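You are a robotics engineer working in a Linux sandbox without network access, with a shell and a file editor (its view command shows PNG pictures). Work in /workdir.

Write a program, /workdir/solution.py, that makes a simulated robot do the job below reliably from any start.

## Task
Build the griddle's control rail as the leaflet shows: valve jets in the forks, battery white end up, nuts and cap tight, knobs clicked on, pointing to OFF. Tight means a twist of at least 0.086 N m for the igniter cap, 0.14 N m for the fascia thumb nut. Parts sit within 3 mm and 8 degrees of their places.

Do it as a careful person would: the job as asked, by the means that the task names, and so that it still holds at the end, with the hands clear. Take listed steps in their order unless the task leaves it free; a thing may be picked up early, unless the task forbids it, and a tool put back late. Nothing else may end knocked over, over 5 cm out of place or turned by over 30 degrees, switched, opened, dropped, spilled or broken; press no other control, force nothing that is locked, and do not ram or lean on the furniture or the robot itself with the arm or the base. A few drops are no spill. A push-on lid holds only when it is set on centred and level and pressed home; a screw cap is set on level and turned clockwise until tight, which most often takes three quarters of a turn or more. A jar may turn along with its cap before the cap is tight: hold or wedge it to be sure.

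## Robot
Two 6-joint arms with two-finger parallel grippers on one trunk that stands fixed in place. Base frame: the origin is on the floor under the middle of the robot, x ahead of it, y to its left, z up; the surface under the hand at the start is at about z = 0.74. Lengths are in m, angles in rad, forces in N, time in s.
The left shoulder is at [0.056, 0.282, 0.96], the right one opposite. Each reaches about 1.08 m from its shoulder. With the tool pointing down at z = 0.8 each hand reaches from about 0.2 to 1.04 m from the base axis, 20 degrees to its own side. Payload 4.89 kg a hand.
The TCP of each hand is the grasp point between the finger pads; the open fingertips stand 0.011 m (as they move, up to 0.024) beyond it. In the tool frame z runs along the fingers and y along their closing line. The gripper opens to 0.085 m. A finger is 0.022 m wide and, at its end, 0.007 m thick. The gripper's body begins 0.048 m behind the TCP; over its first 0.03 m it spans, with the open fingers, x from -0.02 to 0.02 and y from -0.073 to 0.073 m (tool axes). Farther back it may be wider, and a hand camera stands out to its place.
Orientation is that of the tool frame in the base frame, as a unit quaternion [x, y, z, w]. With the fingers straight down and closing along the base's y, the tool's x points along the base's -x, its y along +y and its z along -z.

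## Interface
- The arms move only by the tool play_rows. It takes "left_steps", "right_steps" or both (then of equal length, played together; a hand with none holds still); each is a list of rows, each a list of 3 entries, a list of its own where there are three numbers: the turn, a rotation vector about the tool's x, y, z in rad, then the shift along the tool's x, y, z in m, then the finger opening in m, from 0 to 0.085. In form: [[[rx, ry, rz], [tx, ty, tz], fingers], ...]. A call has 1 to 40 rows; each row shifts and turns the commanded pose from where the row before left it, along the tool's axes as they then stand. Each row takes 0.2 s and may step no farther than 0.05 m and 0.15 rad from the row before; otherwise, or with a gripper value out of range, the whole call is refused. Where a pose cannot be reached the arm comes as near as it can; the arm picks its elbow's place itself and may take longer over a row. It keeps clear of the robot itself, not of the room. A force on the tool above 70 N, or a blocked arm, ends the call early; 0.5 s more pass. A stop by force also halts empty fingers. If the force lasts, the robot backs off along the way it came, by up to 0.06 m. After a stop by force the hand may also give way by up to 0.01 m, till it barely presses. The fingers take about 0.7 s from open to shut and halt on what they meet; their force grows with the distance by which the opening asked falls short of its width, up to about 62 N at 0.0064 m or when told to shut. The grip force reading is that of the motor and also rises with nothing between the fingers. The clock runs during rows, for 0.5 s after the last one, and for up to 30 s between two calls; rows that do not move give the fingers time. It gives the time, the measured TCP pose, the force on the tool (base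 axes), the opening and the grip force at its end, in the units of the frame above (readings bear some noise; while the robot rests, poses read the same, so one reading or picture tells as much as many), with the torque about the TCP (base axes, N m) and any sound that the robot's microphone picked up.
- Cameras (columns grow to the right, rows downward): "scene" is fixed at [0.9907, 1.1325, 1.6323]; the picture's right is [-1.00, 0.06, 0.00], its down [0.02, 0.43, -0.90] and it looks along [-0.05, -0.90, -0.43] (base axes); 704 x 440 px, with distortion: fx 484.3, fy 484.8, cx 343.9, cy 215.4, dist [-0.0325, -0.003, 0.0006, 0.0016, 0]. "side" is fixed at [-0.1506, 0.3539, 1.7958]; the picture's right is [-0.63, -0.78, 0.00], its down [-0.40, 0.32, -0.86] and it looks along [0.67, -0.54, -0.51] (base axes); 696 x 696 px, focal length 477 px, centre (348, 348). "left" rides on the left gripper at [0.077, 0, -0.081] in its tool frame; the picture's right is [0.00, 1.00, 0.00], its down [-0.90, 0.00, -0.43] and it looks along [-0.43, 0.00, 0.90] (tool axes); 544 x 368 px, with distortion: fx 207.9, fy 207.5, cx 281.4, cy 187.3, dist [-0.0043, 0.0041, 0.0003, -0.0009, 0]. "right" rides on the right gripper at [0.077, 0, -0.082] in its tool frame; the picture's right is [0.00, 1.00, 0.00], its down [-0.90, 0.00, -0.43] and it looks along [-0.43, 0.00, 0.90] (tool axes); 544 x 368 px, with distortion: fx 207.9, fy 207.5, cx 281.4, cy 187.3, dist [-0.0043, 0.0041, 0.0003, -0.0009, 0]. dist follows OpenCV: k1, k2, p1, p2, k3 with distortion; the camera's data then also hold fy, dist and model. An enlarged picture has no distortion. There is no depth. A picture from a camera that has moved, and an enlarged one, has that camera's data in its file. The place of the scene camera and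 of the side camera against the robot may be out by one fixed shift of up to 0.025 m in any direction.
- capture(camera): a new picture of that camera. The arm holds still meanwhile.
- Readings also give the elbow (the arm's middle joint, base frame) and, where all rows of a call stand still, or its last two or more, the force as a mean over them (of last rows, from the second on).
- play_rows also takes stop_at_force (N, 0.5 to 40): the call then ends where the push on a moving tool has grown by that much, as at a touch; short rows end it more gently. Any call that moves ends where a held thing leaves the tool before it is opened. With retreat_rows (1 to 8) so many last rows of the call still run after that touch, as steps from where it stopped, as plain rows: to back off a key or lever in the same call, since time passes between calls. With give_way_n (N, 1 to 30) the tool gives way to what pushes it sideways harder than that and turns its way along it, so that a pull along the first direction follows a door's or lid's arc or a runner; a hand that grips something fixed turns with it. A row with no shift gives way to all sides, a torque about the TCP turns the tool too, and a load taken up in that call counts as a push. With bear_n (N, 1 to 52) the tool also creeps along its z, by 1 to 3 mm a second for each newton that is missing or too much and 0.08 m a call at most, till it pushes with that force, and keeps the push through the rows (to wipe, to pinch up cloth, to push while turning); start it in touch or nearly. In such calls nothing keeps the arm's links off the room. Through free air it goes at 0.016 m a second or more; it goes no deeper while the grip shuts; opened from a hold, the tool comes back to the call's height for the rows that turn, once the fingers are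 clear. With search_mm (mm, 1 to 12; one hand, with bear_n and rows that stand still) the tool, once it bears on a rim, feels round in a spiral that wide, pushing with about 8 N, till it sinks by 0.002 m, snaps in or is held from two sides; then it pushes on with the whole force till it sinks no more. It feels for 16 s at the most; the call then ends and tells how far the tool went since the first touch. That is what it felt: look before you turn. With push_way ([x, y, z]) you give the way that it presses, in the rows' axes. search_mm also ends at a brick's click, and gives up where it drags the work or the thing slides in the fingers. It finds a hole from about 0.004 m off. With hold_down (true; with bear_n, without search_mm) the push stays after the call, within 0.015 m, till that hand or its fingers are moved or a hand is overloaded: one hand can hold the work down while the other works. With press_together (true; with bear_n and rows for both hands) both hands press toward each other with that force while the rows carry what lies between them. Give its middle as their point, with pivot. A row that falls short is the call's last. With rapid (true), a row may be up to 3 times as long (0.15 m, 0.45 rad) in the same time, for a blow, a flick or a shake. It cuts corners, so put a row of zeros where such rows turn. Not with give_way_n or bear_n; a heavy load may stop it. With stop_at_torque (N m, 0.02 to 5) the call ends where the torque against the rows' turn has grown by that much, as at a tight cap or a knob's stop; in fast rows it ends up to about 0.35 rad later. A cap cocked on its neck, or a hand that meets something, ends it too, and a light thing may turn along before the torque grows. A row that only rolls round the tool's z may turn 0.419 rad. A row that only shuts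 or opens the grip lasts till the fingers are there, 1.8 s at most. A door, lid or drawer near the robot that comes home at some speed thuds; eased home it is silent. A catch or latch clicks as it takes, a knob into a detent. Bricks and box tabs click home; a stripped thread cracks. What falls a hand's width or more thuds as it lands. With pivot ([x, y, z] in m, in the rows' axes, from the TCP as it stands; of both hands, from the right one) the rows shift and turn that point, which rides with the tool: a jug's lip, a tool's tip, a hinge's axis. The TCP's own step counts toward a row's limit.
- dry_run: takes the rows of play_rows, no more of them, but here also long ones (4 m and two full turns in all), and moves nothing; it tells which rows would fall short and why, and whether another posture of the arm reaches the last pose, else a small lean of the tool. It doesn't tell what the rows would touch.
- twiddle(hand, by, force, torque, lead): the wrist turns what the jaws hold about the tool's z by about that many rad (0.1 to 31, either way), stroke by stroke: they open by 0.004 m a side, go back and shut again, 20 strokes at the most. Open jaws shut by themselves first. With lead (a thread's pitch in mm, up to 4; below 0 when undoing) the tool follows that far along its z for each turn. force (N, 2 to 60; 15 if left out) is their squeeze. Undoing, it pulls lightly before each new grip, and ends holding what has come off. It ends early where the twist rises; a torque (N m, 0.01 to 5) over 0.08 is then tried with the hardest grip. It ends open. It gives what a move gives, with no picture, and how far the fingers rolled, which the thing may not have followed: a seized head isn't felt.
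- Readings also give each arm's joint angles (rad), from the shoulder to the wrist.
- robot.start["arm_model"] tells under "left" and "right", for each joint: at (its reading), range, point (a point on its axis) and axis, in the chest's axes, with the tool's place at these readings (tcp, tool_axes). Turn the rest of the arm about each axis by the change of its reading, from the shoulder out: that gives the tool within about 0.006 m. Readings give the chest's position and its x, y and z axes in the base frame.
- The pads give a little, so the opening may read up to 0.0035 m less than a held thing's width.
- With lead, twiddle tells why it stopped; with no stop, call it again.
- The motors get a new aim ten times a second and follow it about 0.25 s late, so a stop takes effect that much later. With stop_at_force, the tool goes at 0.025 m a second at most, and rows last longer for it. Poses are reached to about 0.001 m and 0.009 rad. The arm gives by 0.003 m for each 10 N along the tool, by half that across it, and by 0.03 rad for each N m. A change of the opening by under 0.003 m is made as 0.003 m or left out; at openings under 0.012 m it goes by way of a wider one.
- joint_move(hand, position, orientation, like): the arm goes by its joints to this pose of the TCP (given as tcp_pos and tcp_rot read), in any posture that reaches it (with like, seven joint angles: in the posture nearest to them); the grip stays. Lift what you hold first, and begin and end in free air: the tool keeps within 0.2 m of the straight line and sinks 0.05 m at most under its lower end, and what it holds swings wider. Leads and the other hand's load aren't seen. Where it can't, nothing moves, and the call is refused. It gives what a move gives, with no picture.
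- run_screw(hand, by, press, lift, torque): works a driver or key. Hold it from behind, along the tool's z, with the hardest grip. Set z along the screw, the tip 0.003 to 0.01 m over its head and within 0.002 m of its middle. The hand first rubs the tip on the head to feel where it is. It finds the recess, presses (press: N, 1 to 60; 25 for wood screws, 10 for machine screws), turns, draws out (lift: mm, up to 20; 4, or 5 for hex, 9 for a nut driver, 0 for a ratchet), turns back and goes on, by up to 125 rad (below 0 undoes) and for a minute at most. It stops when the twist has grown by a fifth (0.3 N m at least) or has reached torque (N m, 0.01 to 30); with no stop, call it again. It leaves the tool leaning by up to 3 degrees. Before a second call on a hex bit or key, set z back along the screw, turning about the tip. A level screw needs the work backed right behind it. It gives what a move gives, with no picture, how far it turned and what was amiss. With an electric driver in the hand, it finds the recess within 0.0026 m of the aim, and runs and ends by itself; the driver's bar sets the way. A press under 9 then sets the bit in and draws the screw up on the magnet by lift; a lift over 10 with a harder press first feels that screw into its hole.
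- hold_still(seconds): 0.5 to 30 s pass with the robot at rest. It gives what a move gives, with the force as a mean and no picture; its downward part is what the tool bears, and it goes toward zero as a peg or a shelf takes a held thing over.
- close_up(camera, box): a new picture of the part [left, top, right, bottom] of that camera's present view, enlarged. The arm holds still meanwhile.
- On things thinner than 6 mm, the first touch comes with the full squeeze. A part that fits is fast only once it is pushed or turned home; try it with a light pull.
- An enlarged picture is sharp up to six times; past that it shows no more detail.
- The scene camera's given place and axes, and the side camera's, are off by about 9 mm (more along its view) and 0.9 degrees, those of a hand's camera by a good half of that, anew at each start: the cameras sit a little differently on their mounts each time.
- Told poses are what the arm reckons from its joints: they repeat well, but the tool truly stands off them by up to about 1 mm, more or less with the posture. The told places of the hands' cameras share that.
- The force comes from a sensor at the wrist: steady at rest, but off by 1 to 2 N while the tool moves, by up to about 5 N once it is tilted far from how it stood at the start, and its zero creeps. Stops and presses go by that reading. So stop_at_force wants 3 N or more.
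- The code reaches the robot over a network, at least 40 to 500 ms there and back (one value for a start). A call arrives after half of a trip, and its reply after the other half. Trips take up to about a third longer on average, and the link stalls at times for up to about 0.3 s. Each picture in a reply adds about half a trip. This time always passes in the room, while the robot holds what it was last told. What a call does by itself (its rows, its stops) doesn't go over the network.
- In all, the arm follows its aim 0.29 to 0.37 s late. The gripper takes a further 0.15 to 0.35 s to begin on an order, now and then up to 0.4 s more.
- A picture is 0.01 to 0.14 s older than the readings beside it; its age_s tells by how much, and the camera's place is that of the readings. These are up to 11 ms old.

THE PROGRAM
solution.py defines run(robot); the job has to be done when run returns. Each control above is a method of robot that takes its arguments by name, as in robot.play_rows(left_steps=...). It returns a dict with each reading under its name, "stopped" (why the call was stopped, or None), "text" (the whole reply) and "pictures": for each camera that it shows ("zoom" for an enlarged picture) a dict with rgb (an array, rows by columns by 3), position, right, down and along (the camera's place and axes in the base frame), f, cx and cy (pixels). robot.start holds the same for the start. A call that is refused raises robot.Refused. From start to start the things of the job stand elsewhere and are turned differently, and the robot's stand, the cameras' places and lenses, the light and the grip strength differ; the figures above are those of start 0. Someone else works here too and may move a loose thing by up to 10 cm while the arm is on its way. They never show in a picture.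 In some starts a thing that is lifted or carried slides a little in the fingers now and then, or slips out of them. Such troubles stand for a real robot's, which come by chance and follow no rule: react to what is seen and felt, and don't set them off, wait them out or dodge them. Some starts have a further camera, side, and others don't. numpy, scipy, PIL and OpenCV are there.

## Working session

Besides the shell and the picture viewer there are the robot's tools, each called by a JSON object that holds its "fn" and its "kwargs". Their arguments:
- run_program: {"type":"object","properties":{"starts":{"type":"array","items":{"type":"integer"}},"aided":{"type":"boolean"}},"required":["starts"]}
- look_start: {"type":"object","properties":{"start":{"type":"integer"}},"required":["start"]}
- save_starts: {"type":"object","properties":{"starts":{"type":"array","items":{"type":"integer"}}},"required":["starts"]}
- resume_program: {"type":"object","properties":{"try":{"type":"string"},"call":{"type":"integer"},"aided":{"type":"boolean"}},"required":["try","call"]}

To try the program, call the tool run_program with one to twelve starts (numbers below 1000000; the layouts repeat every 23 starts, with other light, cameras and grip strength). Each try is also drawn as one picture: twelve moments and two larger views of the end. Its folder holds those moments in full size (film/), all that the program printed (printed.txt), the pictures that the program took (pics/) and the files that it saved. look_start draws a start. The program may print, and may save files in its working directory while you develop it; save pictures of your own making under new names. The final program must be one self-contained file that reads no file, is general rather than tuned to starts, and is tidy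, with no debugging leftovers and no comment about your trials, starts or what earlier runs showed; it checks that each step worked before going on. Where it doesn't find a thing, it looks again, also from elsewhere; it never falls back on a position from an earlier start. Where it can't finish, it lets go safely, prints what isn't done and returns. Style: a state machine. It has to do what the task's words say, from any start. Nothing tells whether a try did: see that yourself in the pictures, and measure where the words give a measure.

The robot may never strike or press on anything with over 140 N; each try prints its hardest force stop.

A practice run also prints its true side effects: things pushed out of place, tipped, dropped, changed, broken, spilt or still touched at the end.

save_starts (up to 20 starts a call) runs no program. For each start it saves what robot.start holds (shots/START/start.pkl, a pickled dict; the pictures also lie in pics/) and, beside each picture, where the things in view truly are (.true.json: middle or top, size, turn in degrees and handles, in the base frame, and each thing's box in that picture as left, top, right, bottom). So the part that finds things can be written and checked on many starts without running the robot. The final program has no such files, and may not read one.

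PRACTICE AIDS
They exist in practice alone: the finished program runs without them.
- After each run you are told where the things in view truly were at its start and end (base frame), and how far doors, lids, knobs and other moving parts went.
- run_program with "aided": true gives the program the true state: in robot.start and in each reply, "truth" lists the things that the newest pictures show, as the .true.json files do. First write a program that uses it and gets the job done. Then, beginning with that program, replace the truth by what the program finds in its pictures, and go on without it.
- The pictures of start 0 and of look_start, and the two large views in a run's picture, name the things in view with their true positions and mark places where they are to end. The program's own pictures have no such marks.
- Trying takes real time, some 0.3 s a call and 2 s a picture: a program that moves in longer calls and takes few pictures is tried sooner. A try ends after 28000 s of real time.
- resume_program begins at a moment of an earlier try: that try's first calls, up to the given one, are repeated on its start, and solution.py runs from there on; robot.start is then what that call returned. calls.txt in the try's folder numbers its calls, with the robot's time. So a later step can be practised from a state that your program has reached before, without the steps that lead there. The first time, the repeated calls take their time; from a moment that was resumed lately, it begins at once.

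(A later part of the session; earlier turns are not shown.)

```bash
cd /workdir/dev/src && cat 00_head* 10_kin* 15_materials* 20_shapes* 25_parts*
```

```text
"""Builds the griddle's control rail in the order of its leaflet.

Lengths are in metres, except in the shape tables, which are in millimetres.
A pose is a 4 x 4 matrix in the robot's base frame.
"""
import functools
import itertools
from dataclasses import dataclass, field

import cv2
import numpy as np
from scipy import ndimage
from scipy.spatial import ConvexHull, cKDTree
from scipy.spatial.transform import Rotation

HANDS = ("left", "right")
MM = 0.001
X, Y, Z = np.eye(3)


class Setback(Exception):
    """A step did not work; the state machine looks again and retries it."""


# --------------------------------------------------------------------------
# Rigid geometry
# --------------------------------------------------------------------------

def unit(vector):
    return vector / max(np.linalg.norm(vector), 1e-12)


def turn(axis, angle=1.0):
    return cv2.Rodrigues(np.asarray(axis, float) * angle)[0]


def pose(rotation=None, position=(0, 0, 0)):
    result = np.eye(4)
    if rotation is not None:
        result[:3, :3] = rotation
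    result[:3, 3] = position
    return result


def inverse(frame):
    return pose(frame[:3, :3].T, -frame[:3, :3].T @ frame[:3, 3])


def carry(frame, points):
    return np.asarray(points) @ frame[:3, :3].T + frame[:3, 3]


def shifted(frame, offset):
    return pose(frame[:3, :3], frame[:3, 3] + offset)


def turn_between(start, end):
    """The rotation vector, in the axes of start, that leads to end."""
    return Rotation.from_matrix(start[:3, :3].T @ end[:3, :3]).as_rotvec()


def angle_between(a, b):
    return float(np.arccos(np.clip(unit(a) @ unit(b), -1, 1)))


def angle_about(axis, a, b):
    a, b = a - axis * (a @ axis), b - axis * (b @ axis)
    return float(np.arctan2(axis @ np.cross(a, b), a @ b))


def swing(a, b):
    """The least rotation that takes the direction a to b."""
    axis = np.cross(a, b)
    if np.linalg.norm(axis) < 1e-9:
        axis = np.cross(a, X if abs(a[0]) < 0.9 else Y)
    return turn(unit(axis), angle_between(a, b))


def wrap(angle, period=2 * np.pi):
    return (angle + period / 2) % period - period / 2


def blend(start, end, share):
    return pose(start[:3, :3] @ turn(turn_between(start, end), share),
                start[:3, 3] + share * (end[:3, 3] - start[:3, 3]))


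def flattened(frame, level):
    return pose(turn(Z, angle_about(Z, X, frame[:3, 0])), (frame[0, 3], frame[1, 3], level))


def gap(a, b):
    return float(np.linalg.norm(a[:3, 3] - b[:3, 3]))


TOOL_DOWN = turn(Y, np.pi)


# --------------------------------------------------------------------------
# Kinematics
# --------------------------------------------------------------------------

class Kinematics:
    """Closed-form joint angles of one arm, in the posture family it starts in."""

    JOINTS = [0, 1, 3, 4, 5, 6]
    MARGINS = np.array([0.1, 0.1, 0.17, 0.1, 0.1, 0.06])

    def __init__(self, start, hand):
        model = start["arm_model"][hand]
        chest = pose(np.array(start["chest axes"]).T, start["chest position"])
        self.points = carry(chest, model["point"])[self.JOINTS]
        self.axes = np.array([unit(chest[:3, :3] @ model["axis"][j]) for j in self.JOINTS])
        self.zero = np.array(model["at"])[self.JOINTS]
        self.range = np.array(model["range"])[self.JOINTS]
        self.tool = chest[:3, :3] @ np.array(model["tool_axes"]).T
        self.base, self.normal, self.wrist_axis = self.points[0], self.axes[1], self.axes[4]
        self.ahead = unit(np.cross(self.normal, Z))
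        tcp = carry(chest, model["tcp"])
        self.length = (tcp - self.points[4]) @ self.tool[:, 2]
        wrist = tcp - self.length * self.tool[:, 2]
        self.aside = (wrist - self.base) @ self.normal
        self.overhang = (wrist - self.points[3]) @ self.wrist_axis
        self.handedness = np.sign(np.cross(self.normal, self.tool[:, 2]) @ self.wrist_axis)
        self.upper = self._flat(self.points[2] - self.points[1])
        self.fore = self._flat(self.points[3] - self.points[2])

    def _flat(self, vector):
        return complex(vector @ self.ahead, vector[2])

    def _wrist(self, position, direction):
        """All joints but the last, and the tool's axes with the last one at its reference."""
        reach = position - self.length * direction - self.base
        radius = np.hypot(reach[0], reach[1])
        if radius < 2 * abs(self.aside):
            return None
        pan = wrap(np.arctan2(reach[1], reach[0]) - np.arcsin(self.aside / radius)
                   - np.arctan2(self.ahead[1], self.ahead[0]))
        back = turn(Z, -pan)
        reach, direction = back @ reach, back @ direction
        axis = self.handedness * np.cross(self.normal, direction)
        if np.linalg.norm(axis) < 0.25:
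            return None
        axis = unit(axis)
        span = self._flat(self.base + reach - self.overhang * axis - self.points[1])
        upper, fore = abs(self.upper), abs(self.fore)
        cosine = (abs(span) ** 2 - upper ** 2 - fore ** 2) / (2 * upper * fore)
        if abs(cosine) >= 1:
            return None
        bend = np.arccos(cosine)
        lift = np.angle(self.upper / span * (upper + fore * np.exp(-1j * bend)))
        elbow = bend - np.angle(self.upper / self.fore)
        pitch = angle_about(self.normal, self.wrist_axis, axis)
        pitched = turn(self.normal, pitch) @ self.tool
        yaw = angle_about(axis, pitched[:, 2], direction)
        changes = [pan * self.axes[0, 2], lift, elbow,
                   (pitch - lift - elbow) * (self.axes[3] @ self.normal), yaw, 0.0]
        return self.zero + changes, back.T @ turn(axis, yaw) @ pitched

    def joints(self, tool):
        """The joint angles for a tool pose, or None where it is out of reach."""
        found = self._wrist(tool[:3, 3], tool[:3, 2])
        if found is None:
            return None
        angles, axes = found
        sense = np.sign(self.axes[5] @ self.tool[:, 2])
        angles[5] = wrap(angles[5] + sense * angle_about(tool[:3, 2], axes[:, 0], tool[:3, 0]))
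        inside = (angles > self.range[:, 0] + self.MARGINS) & (angles < self.range[:, 1] - self.MARGINS)
        return angles if inside.all() else None

    def reaches(self, *tools):
        return all(self.joints(tool) is not None for tool in tools)

    def knuckles(self, tool):
        """The middles of the three wrist joints at a pose within reach."""
        normal = turn(self.axes[0], self._wrist(tool[:3, 3], tool[:3, 2])[0][0] - self.zero[0]) @ self.normal
        last = tool[:3, 3] - self.length * tool[:3, 2]
        middle = last - self.overhang * unit(self.handedness * np.cross(normal, tool[:3, 2]))
        return np.array([last, middle, middle - self.aside * normal])

    def roll(self, tool):
        """The last joint's angle for a pose, which may lie a little out of reach."""
        _, axes = self.drawn_in(tool[:3, 3], tool[:3, 2])
        sense = np.sign(self.axes[5] @ self.tool[:, 2])
        return wrap(self.zero[5] + sense * angle_about(tool[:3, 2], axes[:, 0], tool[:3, 0]))

    def drawn_in(self, position, direction):
        """The nearest place toward the shoulder that the arm reaches, with the tool's reference axes."""
        inward = unit((self.base - position) * [1, 1, 0])
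        for distance in np.arange(0, 0.4, 0.003):
            found = self._wrist(position + distance * inward, direction)
            if found is not None and found[0][2] > self.range[2, 0] + self.MARGINS[2]:
                return position + distance * inward, found[1]
        raise Setback("a pose on the way is out of reach")

    def rolled(self, position, direction, roll):
        """The reachable pose at or near a place, with the last joint at the given angle."""
        position, axes = self.drawn_in(position, direction)
        sense = np.sign(self.axes[5] @ self.tool[:, 2])
        return pose(turn(direction, sense * (roll - self.zero[5])) @ axes, position)


# --------------------------------------------------------------------------
# Materials. A colour is (log red/green, log blue/green, log lightness) beside the grey of the board;
# each material has one or more shades, given as a colour and its spread.
# --------------------------------------------------------------------------

SHADES = {
    "mat": [((0, 0, -0.03), (0.025, 0.025, 0.17)), ((0.01, 0, -0.45), (0.03, 0.03, 0.22))],
    "wood": [((0.22, -0.27, -0.1), (0.045, 0.05, 0.2)), ((0.24, -0.27, -0.5), (0.045, 0.05, 0.22))],
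    "brass": [((0.28, -0.6, -0.72), (0.06, 0.1, 0.27)), ((0.16, -0.5, -0.1), (0.07, 0.14, 0.27)),
              ((0.03, -0.12, 0.4), (0.035, 0.12, 0.12))],
    "black": [((0.03, -0.02, -1.35), (0.045, 0.04, 0.35))],
    "red": [((1.15, -0.07, -0.5), (0.2, 0.06, 0.3))],
    "brown": [((0.34, -0.16, -0.8), (0.05, 0.035, 0.22)), ((0.22, -0.09, -0.95), (0.05, 0.03, 0.35))],
    "green": [((-0.4, -0.35, -0.82), (0.16, 0.07, 0.22))],
    "white": [((0.05, -0.05, 0.28), (0.045, 0.045, 0.18))],
    "steel": [((0.02, 0, -0.12), (0.03, 0.03, 0.25)), ((0, 0.01, -0.6), (0.03, 0.03, 0.3))],
    "sage": [((-0.03, -0.18, 0.15), (0.04, 0.045, 0.2))],
    "beech": [((0.2, -0.28, 0.05), (0.06, 0.07, 0.25))],
    "other": [((0.2, -0.2, -0.4), (0.5, 0.4, 0.7))],
}
MATERIALS = list(SHADES)
BLACK_LEVEL, BOARD_GREY = 24, 150


def colours_of(rgb):
    tones = np.log(rgb.astype(np.float32) + BLACK_LEVEL)
    return np.stack([tones[..., 0] - tones[..., 1], tones[..., 2] - tones[..., 1],
                     tones.mean(axis=-1) - np.log(BOARD_GREY + BLACK_LEVEL)], axis=-1).astype(np.float32)


def likeness(colours):
    """The log likelihood of each material, along a new first axis."""
    def density(middle, spread):
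        distance = np.sum(((colours - np.float32(middle)) / np.float32(spread)) ** 2, axis=-1)
        return (1 + distance / 5) ** -4 / np.float32(np.prod(spread))
    return np.log([sum(density(*shade) for shade in shades) / len(shades) + 0.05 for shades in SHADES.values()])

# --------------------------------------------------------------------------
# Shapes: unions of convex solids, with points along their edges and on their faces
# --------------------------------------------------------------------------

def sphere_points(count):
    index = np.arange(count) + 0.5
    height, angle = 1 - 2 * index / count, np.pi * (1 + 5 ** 0.5) * index
    radius = np.sqrt(1 - height ** 2)
    return np.column_stack([radius * np.cos(angle), radius * np.sin(angle), height])


def ball(centre, radius):
    return centre + radius * sphere_points(60)


def circle_points(count):
    angle = 2 * np.pi * (np.arange(count) + 0.5) / count
    return np.column_stack([np.cos(angle), np.sin(angle), np.zeros(count)])


def along_line(a, b, spacing):
    count = max(1, int(round(np.linalg.norm(b - a) / spacing)))
    return a + np.outer((np.arange(count) + 0.5) / count, b - a)


@dataclass
class Solid:
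    corners: np.ndarray
    material: str
    outlined: bool = True


@dataclass
class Mark:
    """Lines on a surface: the rim of a bore or the border of a colour."""
    points: np.ndarray
    tangents: np.ndarray
    normals: np.ndarray


def lathe(material, *profile, at=(0, 0, 0), axis=Z, sides=24, outlined=True):
    """A round solid from (height, radius) pairs."""
    corners = np.vstack([radius * circle_points(sides) + height * Z for height, radius in profile])
    return Solid((corners @ swing(Z, axis).T + at) * MM, material, outlined)


def block(material, x, y, z, bevel=0.0, outlined=True):
    """A box from its three (low, high) spans."""
    middle, half = np.mean([x, y, z], axis=1), np.ptp([x, y, z], axis=1) / 2
    signs = np.array(list(itertools.product((-1, 1), repeat=3)))
    halves = [half - bevel * (1 - axis) for axis in np.eye(3)] if bevel else [half]
    return Solid(np.vstack([middle + signs * h for h in halves]) * MM, material, outlined)


def rim(radius, at, facing=Z):
    """A circle on a level face, or, where facing is None, a band round an upright wall."""
    outward = circle_points(max(16, int(3 * radius)))
    normals = outward if facing is None else np.tile(facing, (len(outward), 1))
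    return Mark((radius * outward + at) * MM, np.cross(Z, outward), normals)


def stroke(a, b, facing=Z, spacing=1.5):
    a, b = np.array(a, float), np.array(b, float)
    points = along_line(a, b, spacing)
    return Mark(points * MM, np.tile(unit(b - a), (len(points), 1)), np.tile(facing, (len(points), 1)))


class Shape:
    SHRINK = 0.15 * MM

    def __init__(self, *pieces, spacing=1.5, most_per_edge=1000):
        self.pieces = pieces
        self.solids = [p for p in pieces if isinstance(p, Solid)]
        planes, edges, faces = [], [], []
        for solid in self.solids:
            hull = ConvexHull(solid.corners)
            planes.append(np.unique(hull.equations.round(7), axis=0))
            faces += self._face_samples(solid, hull, spacing * MM)
            if solid.outlined:
                edges += self._edge_samples(hull, spacing * MM, most_per_edge)
        edges += [np.hstack([m.points, m.tangents, m.normals, m.normals, np.ones((len(m.points), 1))])
                  for m in pieces if isinstance(m, Mark)]
        self.planes = np.vstack(planes)
        self.firsts = np.cumsum([0] + [len(p) for p in planes[:-1]])
        self.corners = np.vstack([s.corners for s in self.solids])
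        self.centre = (self.corners.min(0) + self.corners.max(0)) / 2
        self.radius = np.linalg.norm(self.corners - self.centre, axis=1).max()
        edges = np.vstack(edges + [np.empty((0, 13))])
        edges = edges[~self.contains(edges[:, :3])]
        self.edge_points, self.tangents, self.sides_a, self.sides_b = np.split(edges[:, :12], 4, axis=1)
        self.creased = edges[:, 12] > 0
        faces = np.vstack(faces)
        faces = faces[~self.contains(faces[:, :3] + 0.3 * MM * faces[:, 3:6])]
        self.face_points, self.face_normals, self.face_materials = faces[:, :3], faces[:, 3:6], faces[:, 6].astype(int)
        self._aspects = {}

    @staticmethod
    def _edge_samples(hull, spacing, most):
        samples = []
        for face, neighbours in enumerate(hull.neighbors):
            for corner, other in enumerate(neighbours):
                side_a, side_b = hull.equations[face, :3], hull.equations[other, :3]
                if other > face and side_a @ side_b < 0.99999:
                    a, b = hull.points[np.delete(hull.simplices[face], corner)]
                    points = along_line(a, b, max(spacing, np.linalg.norm(b - a) / most))
                    rest = np.concatenate([unit(b - a), side_a, side_b, [side_a @ side_b < 0.85]])
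                    if np.linalg.norm(b - a) > 0.45 * spacing:
                        samples.append(np.hstack([points, np.tile(rest, (len(points), 1))]))
        return samples

    @staticmethod
    def _face_samples(solid, hull, spacing):
        triangles = hull.points[hull.simplices]
        areas = np.linalg.norm(np.cross(triangles[:, 1] - triangles[:, 0], triangles[:, 2] - triangles[:, 0]), axis=1)
        count = int(areas.sum() / 2 / spacing ** 2) + 1
        index = np.arange(count)
        chosen = np.searchsorted(np.cumsum(areas) / areas.sum(), (index + 0.5) / count)
        root, share = np.sqrt(index * 0.7548777 % 1), index * 0.5698403 % 1
        weights = np.column_stack([1 - root, root * (1 - share), root * share])
        points = np.einsum("nk,nkd->nd", weights, triangles[chosen])
        return [np.column_stack([points, hull.equations[chosen, :3], np.full(count, MATERIALS.index(solid.material))])]

    def depths(self, points):
        """How far each point lies outside the nearest solid, by its planes; below zero inside."""
        heights = points @ self.planes[:, :3].T + self.planes[:, 3]
        return np.maximum.reduceat(heights, self.firsts, axis=1).min(axis=1) if len(points) else np.empty(0)

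    def contains(self, points):
        return self.depths(points) < -self.SHRINK

    def hides(self, points, eye):
        """Whether the line from each point to the eye passes through the shape."""
        hidden = np.zeros(len(points), bool)
        rays = eye - points
        nearest = np.clip(np.sum((self.centre - points) * rays, axis=1) / np.sum(rays ** 2, axis=1), 0, 1)
        near = np.linalg.norm(points + nearest[:, None] * rays - self.centre, axis=1) < self.radius
        if near.any():
            start = (points[near] @ self.planes[:, :3].T + self.planes[:, 3] + self.SHRINK).astype(np.float32)
            rate = (rays[near] @ self.planes[:, :3].T).astype(np.float32)
            rate[np.abs(rate) < 1e-9] = 1e-9
            crossing = -start / rate
            enter = np.maximum.reduceat(np.where(rate < 0, crossing, 0), self.firsts, axis=1)
            leave = np.minimum.reduceat(np.where(rate > 0, crossing, 1), self.firsts, axis=1)
            hidden[near] = (np.maximum(enter, 0) < np.minimum(leave, 1)).any(axis=1)
        return hidden

    def seen_edges(self, eye):
        """The edge samples that an eye, given in the shape's frame, sees, and which of them are outline."""
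        rays = eye - self.edge_points
        front_a, front_b = np.sum(rays * self.sides_a, axis=1) > 0, np.sum(rays * self.sides_b, axis=1) > 0
        outline = front_a != front_b
        index = np.flatnonzero(outline | (self.creased & front_a))
        index = index[~self.hides(self.edge_points[index], eye)]
        return index, outline[index]

    def seen_faces(self, eye, most=400):
        """Face samples that an eye sees, as dense as they would lie in its picture."""
        rays = eye - self.face_points
        facing = np.sum(rays * self.face_normals, axis=1) / np.linalg.norm(rays, axis=1)
        index = np.flatnonzero(facing > 0.15 + 0.85 * (np.arange(len(rays)) * 0.618034 % 1))
        index = index[::len(index) // most + 1]
        return index[~self.hides(self.face_points[index], eye)]

    def aspect(self, eye):
        """A thinned-out set of the edge and face samples seen from about that direction."""
        key = tuple(np.round(unit(eye - self.centre) * 7).astype(int))
        if key not in self._aspects:
            eye = self.centre + 0.19 * unit(np.array(key, float))
            edges, outline = self.seen_edges(eye)
            edges = np.concatenate([edges, edges[outline]])
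            self._aspects[key] = edges[::len(edges) // 110 + 1], self.seen_faces(eye, 90)
        return self._aspects[key]

    def surround(self, frame, margin):
        """Points that enclose the shape at a pose, with a margin."""
        return np.vstack([carry(frame, self.corners) + margin * way for way in (X, Y, Z, -X, -Y, -Z)])

    def lowest(self, frame):
        return float(carry(frame, self.corners)[:, 2].min())

# --------------------------------------------------------------------------
# The parts. Each frame has its origin under the part's middle; on the finished rail all frames are
# parallel, with x toward the forks and y toward the gas inlet.
# --------------------------------------------------------------------------

SOCKETS = (145, 80, -80, -145)
POSTS = (195, -195)
BOARD_HEIGHT = 12 * MM
WIDE_OPEN = 85 * MM
BOARD_SPAN, NAME_PLATE = ((-150, 180), (-420, 420)), ((-149, -130), (316, 420))
FASCIA_END, FASCIA_TOP, FASCIA_UNDERSIDE, DIAL_PITCH = 215 * MM, 10.8 * MM, 9.3 * MM, 65 * MM


def rail_pieces():
    pieces = [block("black", (-16, 16), (-210, 210), (15, 39), 1.0),
              block("steel", (-16, 16), (-16, 16), (39, 51)),
              lathe("brass", (210, 11), (220, 11), at=(0, 0, 27), axis=Y, sides=6, outlined=False),
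              lathe("brass", (220, 7), (236, 7), at=(0, 0, 27), axis=Y, sides=12, outlined=False)]
    for side in (-1, 1):
        pieces += [stroke((13.8 * side, -13, 51), (13.8 * side, 13, 51)),
                   stroke((-13, 13.8 * side, 51), (13, 13.8 * side, 51)),
                   block("steel", (-50, 50), (170 * side - 14.7, 170 * side + 14.7), (0, 3))]
    for y in SOCKETS:
        pieces += [lathe("brass", (39, 11.9), (51, 11.9), at=(0, y, 0)), rim(6.6, (0, y, 50)), rim(7.7, (0, y, 51)),
                   block("steel", (24.3, 31.7), (y + 5.7, y + 8.7), (39, 61.3)),
                   block("steel", (24.3, 31.7), (y - 8.7, y - 5.7), (39, 61.3)),
                   block("steel", (16, 32), (y - 9, y + 9), (36, 39), outlined=False)]
    for y in POSTS:
        pieces += [lathe("steel", (39, 8), (75, 8), at=(0, y, 0)),
                   lathe("steel", (75, 2.8), (91.2, 2.8), (92, 2.0), at=(0, y, 0), sides=12)]
    return pieces


def fascia_pieces():
    pieces = [block("sage", (-29, 29), (-215, 215), (0, 10.8)), rim(11.4, (0, 0, 10.8))]
    for y in SOCKETS:
        pieces += [rim(5.5, (0, y, 10.8)), rim(28, (0, y, 10.8))]
    return pieces + [rim(3.5, (0, y, 10.8)) for y in POSTS]


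RAIL = Shape(*rail_pieces(), spacing=2)
FASCIA = Shape(*fascia_pieces(), spacing=3, most_per_edge=28)
MAT = Shape(block("mat", *(np.array(BOARD_SPAN) + (2, -2)), (-0.4, 0)), spacing=12)
VALVE = Shape(lathe("brass", (0, 5.5), (0.8, 6.3), (11, 6.3)),
              block("brass", (-10.9, 10.9), (-10.9, 10.9), (11, 33), 1.8),
              lathe("brass", (33, 4), (60.3, 4), (61.3, 3), sides=16),
              lathe("brass", (11, 4.4), (32, 4.4), at=(0, 0, 17), axis=X, sides=16),
              lathe("brass", (32.6, 4.8), (40.8, 4.8), at=(0, 0, 17), axis=X, sides=16))
BARREL = Shape(block("black", (-13, 13), (-13, 13), (0, 12)),
               lathe("black", (12, 13.5), (33.2, 13.5), (34, 12.7)),
               lathe("black", (34, 10.5), (52.2, 10.5), (52.9, 9.8)), rim(8.4, (0, 0, 52.9)))
BATTERY = Shape(lathe("green", (0, 6.95), (35, 6.95)), lathe("white", (35, 6.95), (47.9, 6.95), (48.4, 6.45)),
                lathe("steel", (48.4, 2.5), (50, 2.5), sides=12))
CAP = Shape(lathe("black", (0, 14.6), (21.8, 14.6), (22.7, 13.8)),
            lathe("red", (22.7, 11.1), (24.5, 11.1), (27.5, 8.1)), rim(11.3, (0, 0, 0), -Z))
NUT = Shape(lathe("steel", (0, 6.6), (3.8, 6.6)), lathe("steel", (3.8, 10.85), (13.5, 10.85)),
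            rim(3.4, (0, 0, 13.5)), rim(3.4, (0, 0, 0), -Z))
KNOB = Shape(lathe("brown", (0, 17.9), (4.8, 17.9), (6.5, 16.1)),
             lathe("brown", (6.5, 12.1), (23.2, 12.1), (25.2, 10.1)),
             block("brown", (9, 19.2), (-4.4, 4.4), (6, 23.3), 1.3),
             block("white", (0, 11.5), (-1.6, 1.6), (25.2, 25.7)),
             block("white", (12, 18), (-1.6, 1.6), (23.3, 23.8)), rim(4.6, (0, 0, 0), -Z))
STANDS = Shape(*[lathe("beech", (0, 14.4), (12, 14.4), at=(x, y, 0), sides=16)
                 for x, y in itertools.product((-70, 30), (280, 355))],
               lathe("beech", (0, 14.9), (14, 14.9), at=(-105, 70, 0), sides=16), spacing=3)


@dataclass(frozen=True, eq=False)
class Kind:
    name: str
    shape: Shape
    places: tuple      # the (y, z) of each one on the finished rail
    period: float      # the turn about its axis that leaves it the same, or zero if any turn does
    telltales: tuple   # the materials that give it away in a picture
    fingertips: tuple  # how far down it the fingers may reach to put it in its place
    azimuths: tuple    # and from which sides
    entry: float       # how far above its place it first meets its counterpart
    drop: float = 0.0  # how far above its place it is let go
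    leans: tuple = (0,)  # how far the tool may lean against its axis
    standing: tuple = (0,)  # the tilts at which it may be let go to end up standing
    lying: float = np.pi / 2  # its tilt when it lies on its side


KINDS = {kind.name: kind for kind in (
    Kind("barrel", BARREL, ((0, 39),), np.pi / 2, ("black",), (16,), (0, np.pi / 6, np.pi / 3), 12 * MM),
    Kind("valve", VALVE, tuple((y, 40) for y in SOCKETS), 2 * np.pi, ("brass",), (14,), (0, np.pi), 11 * MM),
    Kind("fascia", FASCIA, ((0, 66),), 2 * np.pi, (), (1.6,), (np.pi / 2, -np.pi / 2), 35 * MM,
         leans=(0, 0.2, -0.2)),
    Kind("nut", NUT, tuple((y, 77) for y in POSTS), 0.0, ("steel", "white"), (3.5,), (0,), 15 * MM),
    Kind("battery", BATTERY, ((0, 52),), 0.0, ("green", "white"), (36,), (0,), 40 * MM, 7 * MM),
    Kind("cap", CAP, ((0, 82),), 0.0, ("black", "red"), (6, 13.7), (0,), 14 * MM),
    Kind("knob", KNOB, tuple((y, 81) for y in SOCKETS), 2 * np.pi, ("brown",), (9, 13.7),
         tuple(side + turned for turned in (0, 0.35, -0.35) for side in (0, np.pi)), 21 * MM,
         standing=(0, 0.3, 0.55), lying=np.radians(111)))}


@dataclass(eq=False)
class Part:
    kind: Kind
    frame: np.ndarray
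    score: float = 0.0

    @property
    def body(self):
        return self.kind.shape, self.frame

    @property
    def centre(self):
        return carry(self.frame, self.kind.shape.centre)

    @property
    def tilt(self):
        return angle_between(self.frame[:3, 2], Z)

    def distances(self, points):
        return self.kind.shape.depths(carry(inverse(self.frame), points))


def fingertip(opening):
    """How far the fingertips stand beyond the TCP."""
    return np.sqrt(0.0575 ** 2 - (opening / 2 - 0.0055) ** 2) - 0.0332


def link(width, *corners):
    """A flat link of the gripper from its (y, z) outline."""
    return Solid(np.array([(x, y, z) for x in (-width, width) for y, z in corners]) * MM, "black", False)


@functools.cache
def _gripper(opening, fingers_only):
    pad, tip = opening / 2, fingertip(opening * MM) / MM
    knee = 55.2 + 6.9 * opening / 85, -63.5 - 23.8 * opening / 85
    pieces = [block("black", (-31, 31), (-38, 38), (-95, -65), 8, False),
              lathe("black", (-240, 40), (-95, 40), sides=12, outlined=False),
              Solid(np.array([(x, y, z) for x, z in ((56, -87), (97, -68), (108, -92), (66, -112), (35, -125))
                              for y in (-45, 45)]) * MM, "other", False)]
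    for side in (-1, 1):
        outlines = [(11, (pad, tip), (pad + 7.3, tip), (pad + 8.5, tip - 38), (pad, tip - 38)),
                    (13.5, (pad + 5, tip - 20), (pad + 12, tip - 22), (pad + 31, tip - 48), (pad + 28, tip - 57),
                     (pad + 2, tip - 48)),
                    (19.5, (pad + 2, tip - 42), (pad + 12, tip - 40), (20, -80), (8, -76)),
                    (9, (pad + 21, tip - 52), (pad + 30, tip - 46), (knee[0] + 7, knee[1]), (knee[0], knee[1] - 7),
                     (30, -90))]
        pieces += [link(width, *[(side * y, z) for y, z in corners]) for width, *corners in outlines]
    return Shape(*pieces[3 * fingers_only:], spacing=5)


def gripper_shape(opening, fingers_only=False):
    return _gripper(round(opening / MM), fingers_only)
```

{"fn": "run_program", "kwargs": {"starts": [39,17,18,19,20,21,22], "aided": true}}

```text
start 39: the program ran to its end; ended at 1290 s after 450 calls; force stops 0; side effects: none; picture: runs/023_start39/film.png
truly, at the start (base frame, m): gas valve middle [0.808, 0.333, 0.783], turned -78.0 degrees; gas valve middle [0.671, 0.258, 0.763], turned 20.0 degrees; gas valve middle [0.705, 0.158, 0.783], turned -56.0 degrees; gas valve middle [0.934, 0.241, 0.783], turned 121.0 degrees; igniter barrel middle [0.669, 0.078, 0.778], turned -94.0 degrees; igniter battery middle [0.627, -0.003, 0.765], turned -26.0 degrees; control fascia middle [0.923, -0.187, 0.757], turned -97.0 degrees; burner knob middle [0.721, -0.312, 0.765], turned 76.0 degrees; burner knob middle [0.655, -0.415, 0.765], turned 63.0 degrees; burner knob middle [0.782, -0.348, 0.765], turned 1.0 degrees; burner knob middle [0.811, -0.42, 0.765], turned -90.0 degrees; igniter cap middle [0.588, -0.126, 0.754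], turned 73.0 degrees; fascia thumb nut middle [0.698, -0.104, 0.759], turned -113.0 degrees; fascia thumb nut middle [0.69, -0.25, 0.759], turned -90.0 degrees
truly, at the end (base frame, m): gas valve middle [0.809, 0.016, 0.823], turned -90.0 degrees; gas valve middle [0.81, -0.144, 0.823], turned -90.0 degrees; gas valve middle [0.81, -0.209, 0.823], turned -89.0 degrees; gas valve middle [0.81, 0.081, 0.823], turned -90.0 degrees; igniter barrel middle [0.795, -0.064, 0.818], turned -92.0 degrees; igniter battery middle [0.795, -0.065, 0.829], turned -25.0 degrees; control fascia middle [0.796, -0.063, 0.824], turned -90.0 degrees; burner knob middle [0.795, 0.081, 0.846], turned -90.0 degrees; burner knob middle [0.795, -0.209, 0.846], turned -91.0 degrees; burner knob middle [0.795, -0.144, 0.846], turned -92.0 degrees; burner knob middle [0.795, 0.016, 0.846], turned -91.0 degrees; igniter cap middle [0.795, -0.064, 0.848], turned 146.0 degrees; fascia thumb nut middle [0.794, 0.131, 0.837], turned -118.0 degrees; fascia thumb nut middle [0.795, -0.259, 0.837], turned -119.0 degrees
The control rail is built.

start 17: the program ran to its end; ended at 1170 s after 456 calls; force stops 0; side effects: none; picture: runs/023_start17/film.png
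truly, at the start (base frame, m): gas valve middle [0.759, 0.16, 0.783], turned 86.0 degrees; gas valve middle [0.901, 0.269, 0.783], turned 28.0 degrees; gas valve middle [0.678, 0.137, 0.783], turned 157.0 degrees; gas valve middle [0.703, 0.246, 0.783], turned 5.0 degrees; igniter barrel middle [0.882, 0.212, 0.778], turned -179.0 degrees; igniter battery middle [0.682, -0.105, 0.777], turned -73.0 degrees; control fascia middle [0.925, -0.115, 0.757], turned -90.0 degrees; burner knob middle [0.772, -0.556, 0.753], turned -131.0 degrees; burner knob middle [0.693, -0.572, 0.755], turned -156.0 degrees; burner knob middle [0.936, -0.373, 0.765], turned -63.0 degrees; burner knob middle [0.913, -0.454, 0.765], turned -118.0 degrees; igniter cap middle [0.616, -0.178, 0.755], turned 86.0 degrees; fascia thumb nut middle [0.7, -0.143, 0.759], turned 83.0 degrees; fascia thumb nut middle [0.667, -0.304, 0.759], turned 37.0 degrees; gas rail middle [0.795, -0.102, 0.798], turned -90.0 degrees; griddle board middle [0.81, -0.115, 0.753], turned -90.0 degrees
truly, at the end (base frame, m): gas valve middle [0.809, 0.03, 0.823], turned -90.0 degrees; gas valve middle [0.809, -0.035, 0.823], turned -89.0 degrees; gas valve middle [0.81, -0.26, 0.823], turned -90.0 degrees; gas valve middle [0.809, -0.195, 0.823], turned -90.0 degrees; igniter barrel middle [0.795, -0.115, 0.818], turned 178.0 degrees; igniter battery middle [0.794, -0.115, 0.829], turned -76.0 degrees; control fascia middle [0.794, -0.114, 0.824], turned -90.0 degrees; burner knob middle [0.795, 0.03, 0.846], turned -89.0 degrees; burner knob middle [0.795, -0.26, 0.846], turned -91.0 degrees; burner knob middle [0.795, -0.195, 0.846], turned -90.0 degrees; burner knob middle [0.795, -0.035, 0.846], turned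 -90.0 degrees; igniter cap middle [0.795, -0.115, 0.848], turned -120.0 degrees; fascia thumb nut middle [0.794, 0.08, 0.837], turned 106.0 degrees; fascia thumb nut middle [0.795, -0.31, 0.837], turned 17.0 degrees
The control rail is built.

start 18: the program ran to its end; ended at 1320 s after 502 calls; force stops 0; side effects: none; picture: runs/023_start18/film.png
truly, at the start (base frame, m): gas valve middle [0.824, 0.194, 0.783], turned 15.0 degrees; gas valve middle [0.925, 0.306, 0.783], turned 32.0 degrees; gas valve middle [0.722, 0.209, 0.783], turned -111.0 degrees; gas valve middle [0.965, 0.236, 0.783], turned -97.0 degrees; igniter barrel middle [0.876, 0.203, 0.778], turned 132.0 degrees; igniter battery middle [0.667, -0.044, 0.765], turned 89.0 degrees; control fascia middle [0.975, -0.115, 0.757], turned -90.0 degrees; burner knob middle [0.79, -0.548, 0.759], turned -44.0 degrees; burner knob middle [0.883, -0.529, 0.765], turned -103.0 degrees; burner knob middle [0.869, -0.375, 0.765], turned -22.0 degrees; burner knob middle [0.935, -0.416, 0.765], turned 119.0 degrees; igniter cap middle [0.742, -0.112, 0.766], turned -52.0 degrees; fascia thumb nut middle [0.682, -0.205, 0.747], turned -106.0 degrees; fascia thumb nut middle [0.705, -0.304, 0.759], turned 28.0 degrees; gas rail middle [0.845, -0.102, 0.798], turned -90.0 degrees
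truly, at the end (base frame, m): gas valve middle [0.86, -0.035, 0.823], turned -90.0 degrees; gas valve middle [0.86, 0.031, 0.823], turned -90.0 degrees; gas valve middle [0.86, -0.259, 0.823], turned -89.0 degrees; gas valve middle [0.86, -0.194, 0.823], turned -90.0 degrees; igniter barrel middle [0.845, -0.115, 0.818], turned -2.0 degrees; igniter battery middle [0.845, -0.115, 0.829], turned 85.0 degrees; control fascia middle [0.845, -0.114, 0.824], turned -90.0 degrees; burner knob middle [0.845, 0.031, 0.846], turned -90.0 degrees; burner knob middle [0.845, -0.035, 0.846], turned -91.0 degrees; burner knob middle [0.845, -0.194, 0.846], turned -91.0 degrees; burner knob middle [0.845, -0.259, 0.846], turned -90.0 degrees; igniter cap middle [0.845, -0.115, 0.848], turned -90.0 degrees; fascia thumb nut middle [0.845, 0.08, 0.837], turned -132.0 degrees; fascia thumb nut middle [0.845, -0.31, 0.837], turned 5.0 degrees
The control rail is built.

start 19: the program ran to its end; ended at 905 s after 461 calls; force stops 0; side effects: none; picture: runs/023_start19/film.png
truly, at the start (base frame, m): gas valve middle [0.852, 0.228, 0.783], turned -83.0 degrees; gas valve middle [0.774, 0.173, 0.783], turned 35.0 degrees; gas valve middle [0.738, 0.002, 0.783], turned 164.0 degrees; gas valve middle [0.972, 0.226, 0.783], turned -66.0 degrees; igniter barrel middle [0.74, 0.094, 0.778], turned 166.0 degrees; igniter battery middle [0.687, -0.227, 0.765], turned 156.0 degrees; control fascia middle [1.011, -0.244, 0.752], turned -90.0 degrees; burner knob middle [0.886, -0.614, 0.753], turned 16.0 degrees; burner knob middle [0.756, -0.448, 0.765], turned 159.0 degrees; burner knob middle [0.958, -0.548, 0.765], turned 33.0 degrees; burner knob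 middle [0.82, -0.484, 0.765], turned -122.0 degrees; igniter cap middle [0.739, -0.284, 0.766], turned 91.0 degrees; fascia thumb nut middle [0.671, -0.155, 0.747], turned 162.0 degrees; fascia thumb nut middle [0.74, -0.35, 0.759], turned -90.0 degrees; gas rail middle [0.845, -0.152, 0.798], turned -90.0 degrees
truly, at the end (base frame, m): gas valve middle [0.86, -0.085, 0.823], turned -90.0 degrees; gas valve middle [0.86, -0.02, 0.823], turned -90.0 degrees; gas valve middle [0.86, -0.31, 0.823], turned -90.0 degrees; gas valve middle [0.86, -0.245, 0.823], turned -90.0 degrees; igniter barrel middle [0.845, -0.165, 0.818], turned 91.0 degrees; igniter battery middle [0.687, -0.227, 0.765], turned 156.0 degrees; control fascia middle [1.01, -0.21, 0.752], turned -90.0 degrees; burner knob middle [0.886, -0.614, 0.753], turned 16.0 degrees; burner knob middle [0.756, -0.448, 0.765], turned 159.0 degrees; burner knob middle [0.859, -0.414, 0.765], turned -30.0 degrees; burner knob middle [0.821, -0.484, 0.765], turned -122.0 degrees; igniter cap middle [0.739, -0.284, 0.766], turned 91.0 degrees; fascia thumb nut middle [0.671, -0.155, 0.747], turned 162.0 degrees; fascia thumb nut middle [0.74, -0.35, 0.759], turned -90.0 degrees
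pick: the fascia is not where it was
pick: the fascia is not where it was
choose: moving parts about leads nowhere
choose: moving parts about leads nowhere
choose: moving parts about leads nowhere
choose: moving parts about leads nowhere
choose: moving parts about leads nowhere
choose: moving parts about leads nowhere
Not done: fascia, nut, battery, cap, knob

start 20: the program ran to its end; ended at 1370 s after 489 calls; force stops 0; side effects: none; picture: runs/023_start20/film.png
truly, at the start (base frame, m): gas valve middle [0.754, 0.387, 0.783], turned 127.0 degrees; gas valve middle [0.752, 0.306, 0.783], turned 2.0 degrees; gas valve middle [0.938, 0.404, 0.783], turned -52.0 degrees; gas valve middle [0.829, 0.276, 0.783], turned -71.0 degrees; igniter barrel middle [0.743, 0.085, 0.778], turned 79.0 degrees; igniter battery middle [0.714, -0.104, 0.777], turned 41.0 degrees; control fascia middle [0.972, 0.011, 0.757], turned 95.0 degrees; burner knob middle [0.698, -0.365, 0.765], turned -34.0 degrees; burner knob middle [0.846, -0.453, 0.753], turned 65.0 degrees; burner knob middle [0.963, -0.323, 0.765], turned -156.0 degrees; burner knob middle [0.968, -0.248, 0.765], turned 49.0 degrees; igniter cap middle [0.659, 0.031, 0.754], turned -73.0 degrees; fascia thumb nut middle [0.657, -0.055, 0.747], turned -102.0 degrees; fascia thumb nut middle [0.74, -0.2, 0.759], turned -90.0 degrees
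truly, at the end (base frame, m): gas valve middle [0.86, 0.064, 0.823], turned -90.0 degrees; gas valve middle [0.86, -0.096, 0.823], turned -90.0 degrees; gas valve middle [0.86, -0.161, 0.823], turned -90.0 degrees; gas valve middle [0.86, 0.13, 0.823], turned -90.0 degrees; igniter barrel middle [0.845, -0.015, 0.818], turned -2.0 degrees; igniter battery middle [0.845, -0.015, 0.829], turned 31.0 degrees; control fascia middle [0.846, -0.016, 0.824], turned -90.0 degrees; burner knob middle [0.846, 0.13, 0.846], turned -90.0 degrees; burner knob middle [0.846, -0.161, 0.846], turned -91.0 degrees; burner knob middle [0.846, -0.096, 0.846], turned -89.0 degrees; burner knob middle [0.846, 0.064, 0.846], turned -91.0 degrees; igniter cap middle [0.845, -0.015, 0.848], turned -123.0 degrees; fascia thumb nut middle [0.845, 0.18, 0.837], turned -97.0 degrees; fascia thumb nut middle [0.845, -0.21, 0.837], turned -111.0 degrees
The control rail is built.

start 21: the program ran to its end; ended at 1405 s after 579 calls; force stops 0; side effects: none; picture: runs/023_start21/film.png
truly, at the start (base frame, m): gas valve middle [0.956, 0.23, 0.783], turned -28.0 degrees; gas valve middle [0.874, 0.153, 0.783], turned 69.0 degrees; gas valve middle [0.751, 0.103, 0.783], turned 121.0 degrees; gas valve middle [0.733, 0.294, 0.783], turned 5.0 degrees; igniter barrel middle [0.838, 0.241, 0.778], turned -32.0 degrees; igniter battery middle [0.67, -0.154, 0.747], turned 90.0 degrees; control fascia middle [0.975, -0.115, 0.757], turned -90.0 degrees; burner knob middle [0.718, -0.439, 0.765], turned 87.0 degrees; burner knob middle [0.657, -0.339, 0.753], turned 61.0 degrees; burner knob middle [0.907, -0.419, 0.765], turned -176.0 degrees; burner knob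 middle [0.839, -0.518, 0.765], turned -98.0 degrees; igniter cap middle [0.704, -0.074, 0.766], turned -76.0 degrees; fascia thumb nut middle [0.755, -0.218, 0.759], turned 20.0 degrees; fascia thumb nut middle [0.74, -0.3, 0.759], turned -90.0 degrees; gas rail middle [0.845, -0.102, 0.798], turned -90.0 degrees; griddle board middle [0.86, -0.115, 0.753], turned -90.0 degrees
truly, at the end (base frame, m): gas valve middle [0.859, -0.26, 0.823], turned -90.0 degrees; gas valve middle [0.859, 0.03, 0.823], turned -90.0 degrees; gas valve middle [0.859, -0.035, 0.823], turned -90.0 degrees; gas valve middle [0.859, -0.195, 0.823], turned -89.0 degrees; igniter barrel middle [0.845, -0.115, 0.818], turned -92.0 degrees; igniter battery middle [0.845, -0.115, 0.829], turned -7.0 degrees; control fascia middle [0.845, -0.114, 0.824], turned -90.0 degrees; burner knob middle [0.845, -0.195, 0.846], turned -90.0 degrees; burner knob middle [0.845, -0.035, 0.846], turned -90.0 degrees; burner knob middle [0.845, 0.03, 0.846], turned -90.0 degrees; burner knob middle [0.845, -0.26, 0.846], turned -90.0 degrees; igniter cap middle [0.845, -0.115, 0.848], turned -108.0 degrees; fascia thumb nut middle [0.845, -0.31, 0.837], turned -14.0 degrees; fascia thumb nut middle [0.844, 0.08, 0.837], turned -99.0 degrees
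fasten: the barrel does not go into its place
The control rail is built.

start 22: the program ran to its end; ended at 1435 s after 552 calls; force stops 0; side effects: none; picture: runs/023_start22/film.png
truly, at the start (base frame, m): gas valve middle [0.922, 0.302, 0.783], turned 144.0 degrees; gas valve middle [0.7, 0.36, 0.783], turned 5.0 degrees; gas valve middle [0.944, 0.401, 0.783], turned 73.0 degrees; gas valve middle [0.801, 0.27, 0.783], turned 156.0 degrees; igniter barrel middle [0.733, 0.198, 0.778], turned -69.0 degrees; igniter battery middle [0.705, -0.1, 0.777], turned -156.0 degrees; control fascia middle [0.975, -0.015, 0.757], turned -90.0 degrees; burner knob middle [0.749, -0.448, 0.759], turned -6.0 degrees; burner knob middle [0.881, -0.445, 0.76], turned 115.0 degrees; burner knob middle [0.941, -0.312, 0.765], turned -143.0 degrees; burner knob middle [0.937, -0.405, 0.765], turned 176.0 degrees; igniter cap middle [0.637, -0.021, 0.754], turned 35.0 degrees; fascia thumb nut middle [0.687, 0.04, 0.751], turned 90.0 degrees; fascia thumb nut middle [0.762, -0.216, 0.759], turned 100.0 degrees; gas rail middle [0.845, -0.002, 0.798], turned -90.0 degrees
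truly, at the end (base frame, m): gas valve middle [0.861, 0.13, 0.823], turned -90.0 degrees; gas valve middle [0.86, -0.095, 0.823], turned -90.0 degrees; gas valve middle [0.86, -0.16, 0.823], turned -90.0 degrees; gas valve middle [0.861, 0.065, 0.823], turned -91.0 degrees; igniter barrel middle [0.845, -0.015, 0.818], turned -93.0 degrees; igniter battery middle [0.846, -0.015, 0.829], turned -153.0 degrees; control fascia middle [0.845, -0.016, 0.824], turned -90.0 degrees; burner knob middle [0.847, 0.13, 0.846], turned -91.0 degrees; burner knob middle [0.846, 0.065, 0.846], turned -90.0 degrees; burner knob middle [0.845, -0.095, 0.846], turned -90.0 degrees; burner knob middle [0.845, -0.16, 0.846], turned -89.0 degrees; igniter cap middle [0.845, -0.015, 0.848], turned -154.0 degrees; fascia thumb nut middle [0.846, 0.18, 0.837], turned -52.0 degrees; fascia thumb nut middle [0.844, -0.21, 0.837], turned 75.0 degrees
The control rail is built.
```

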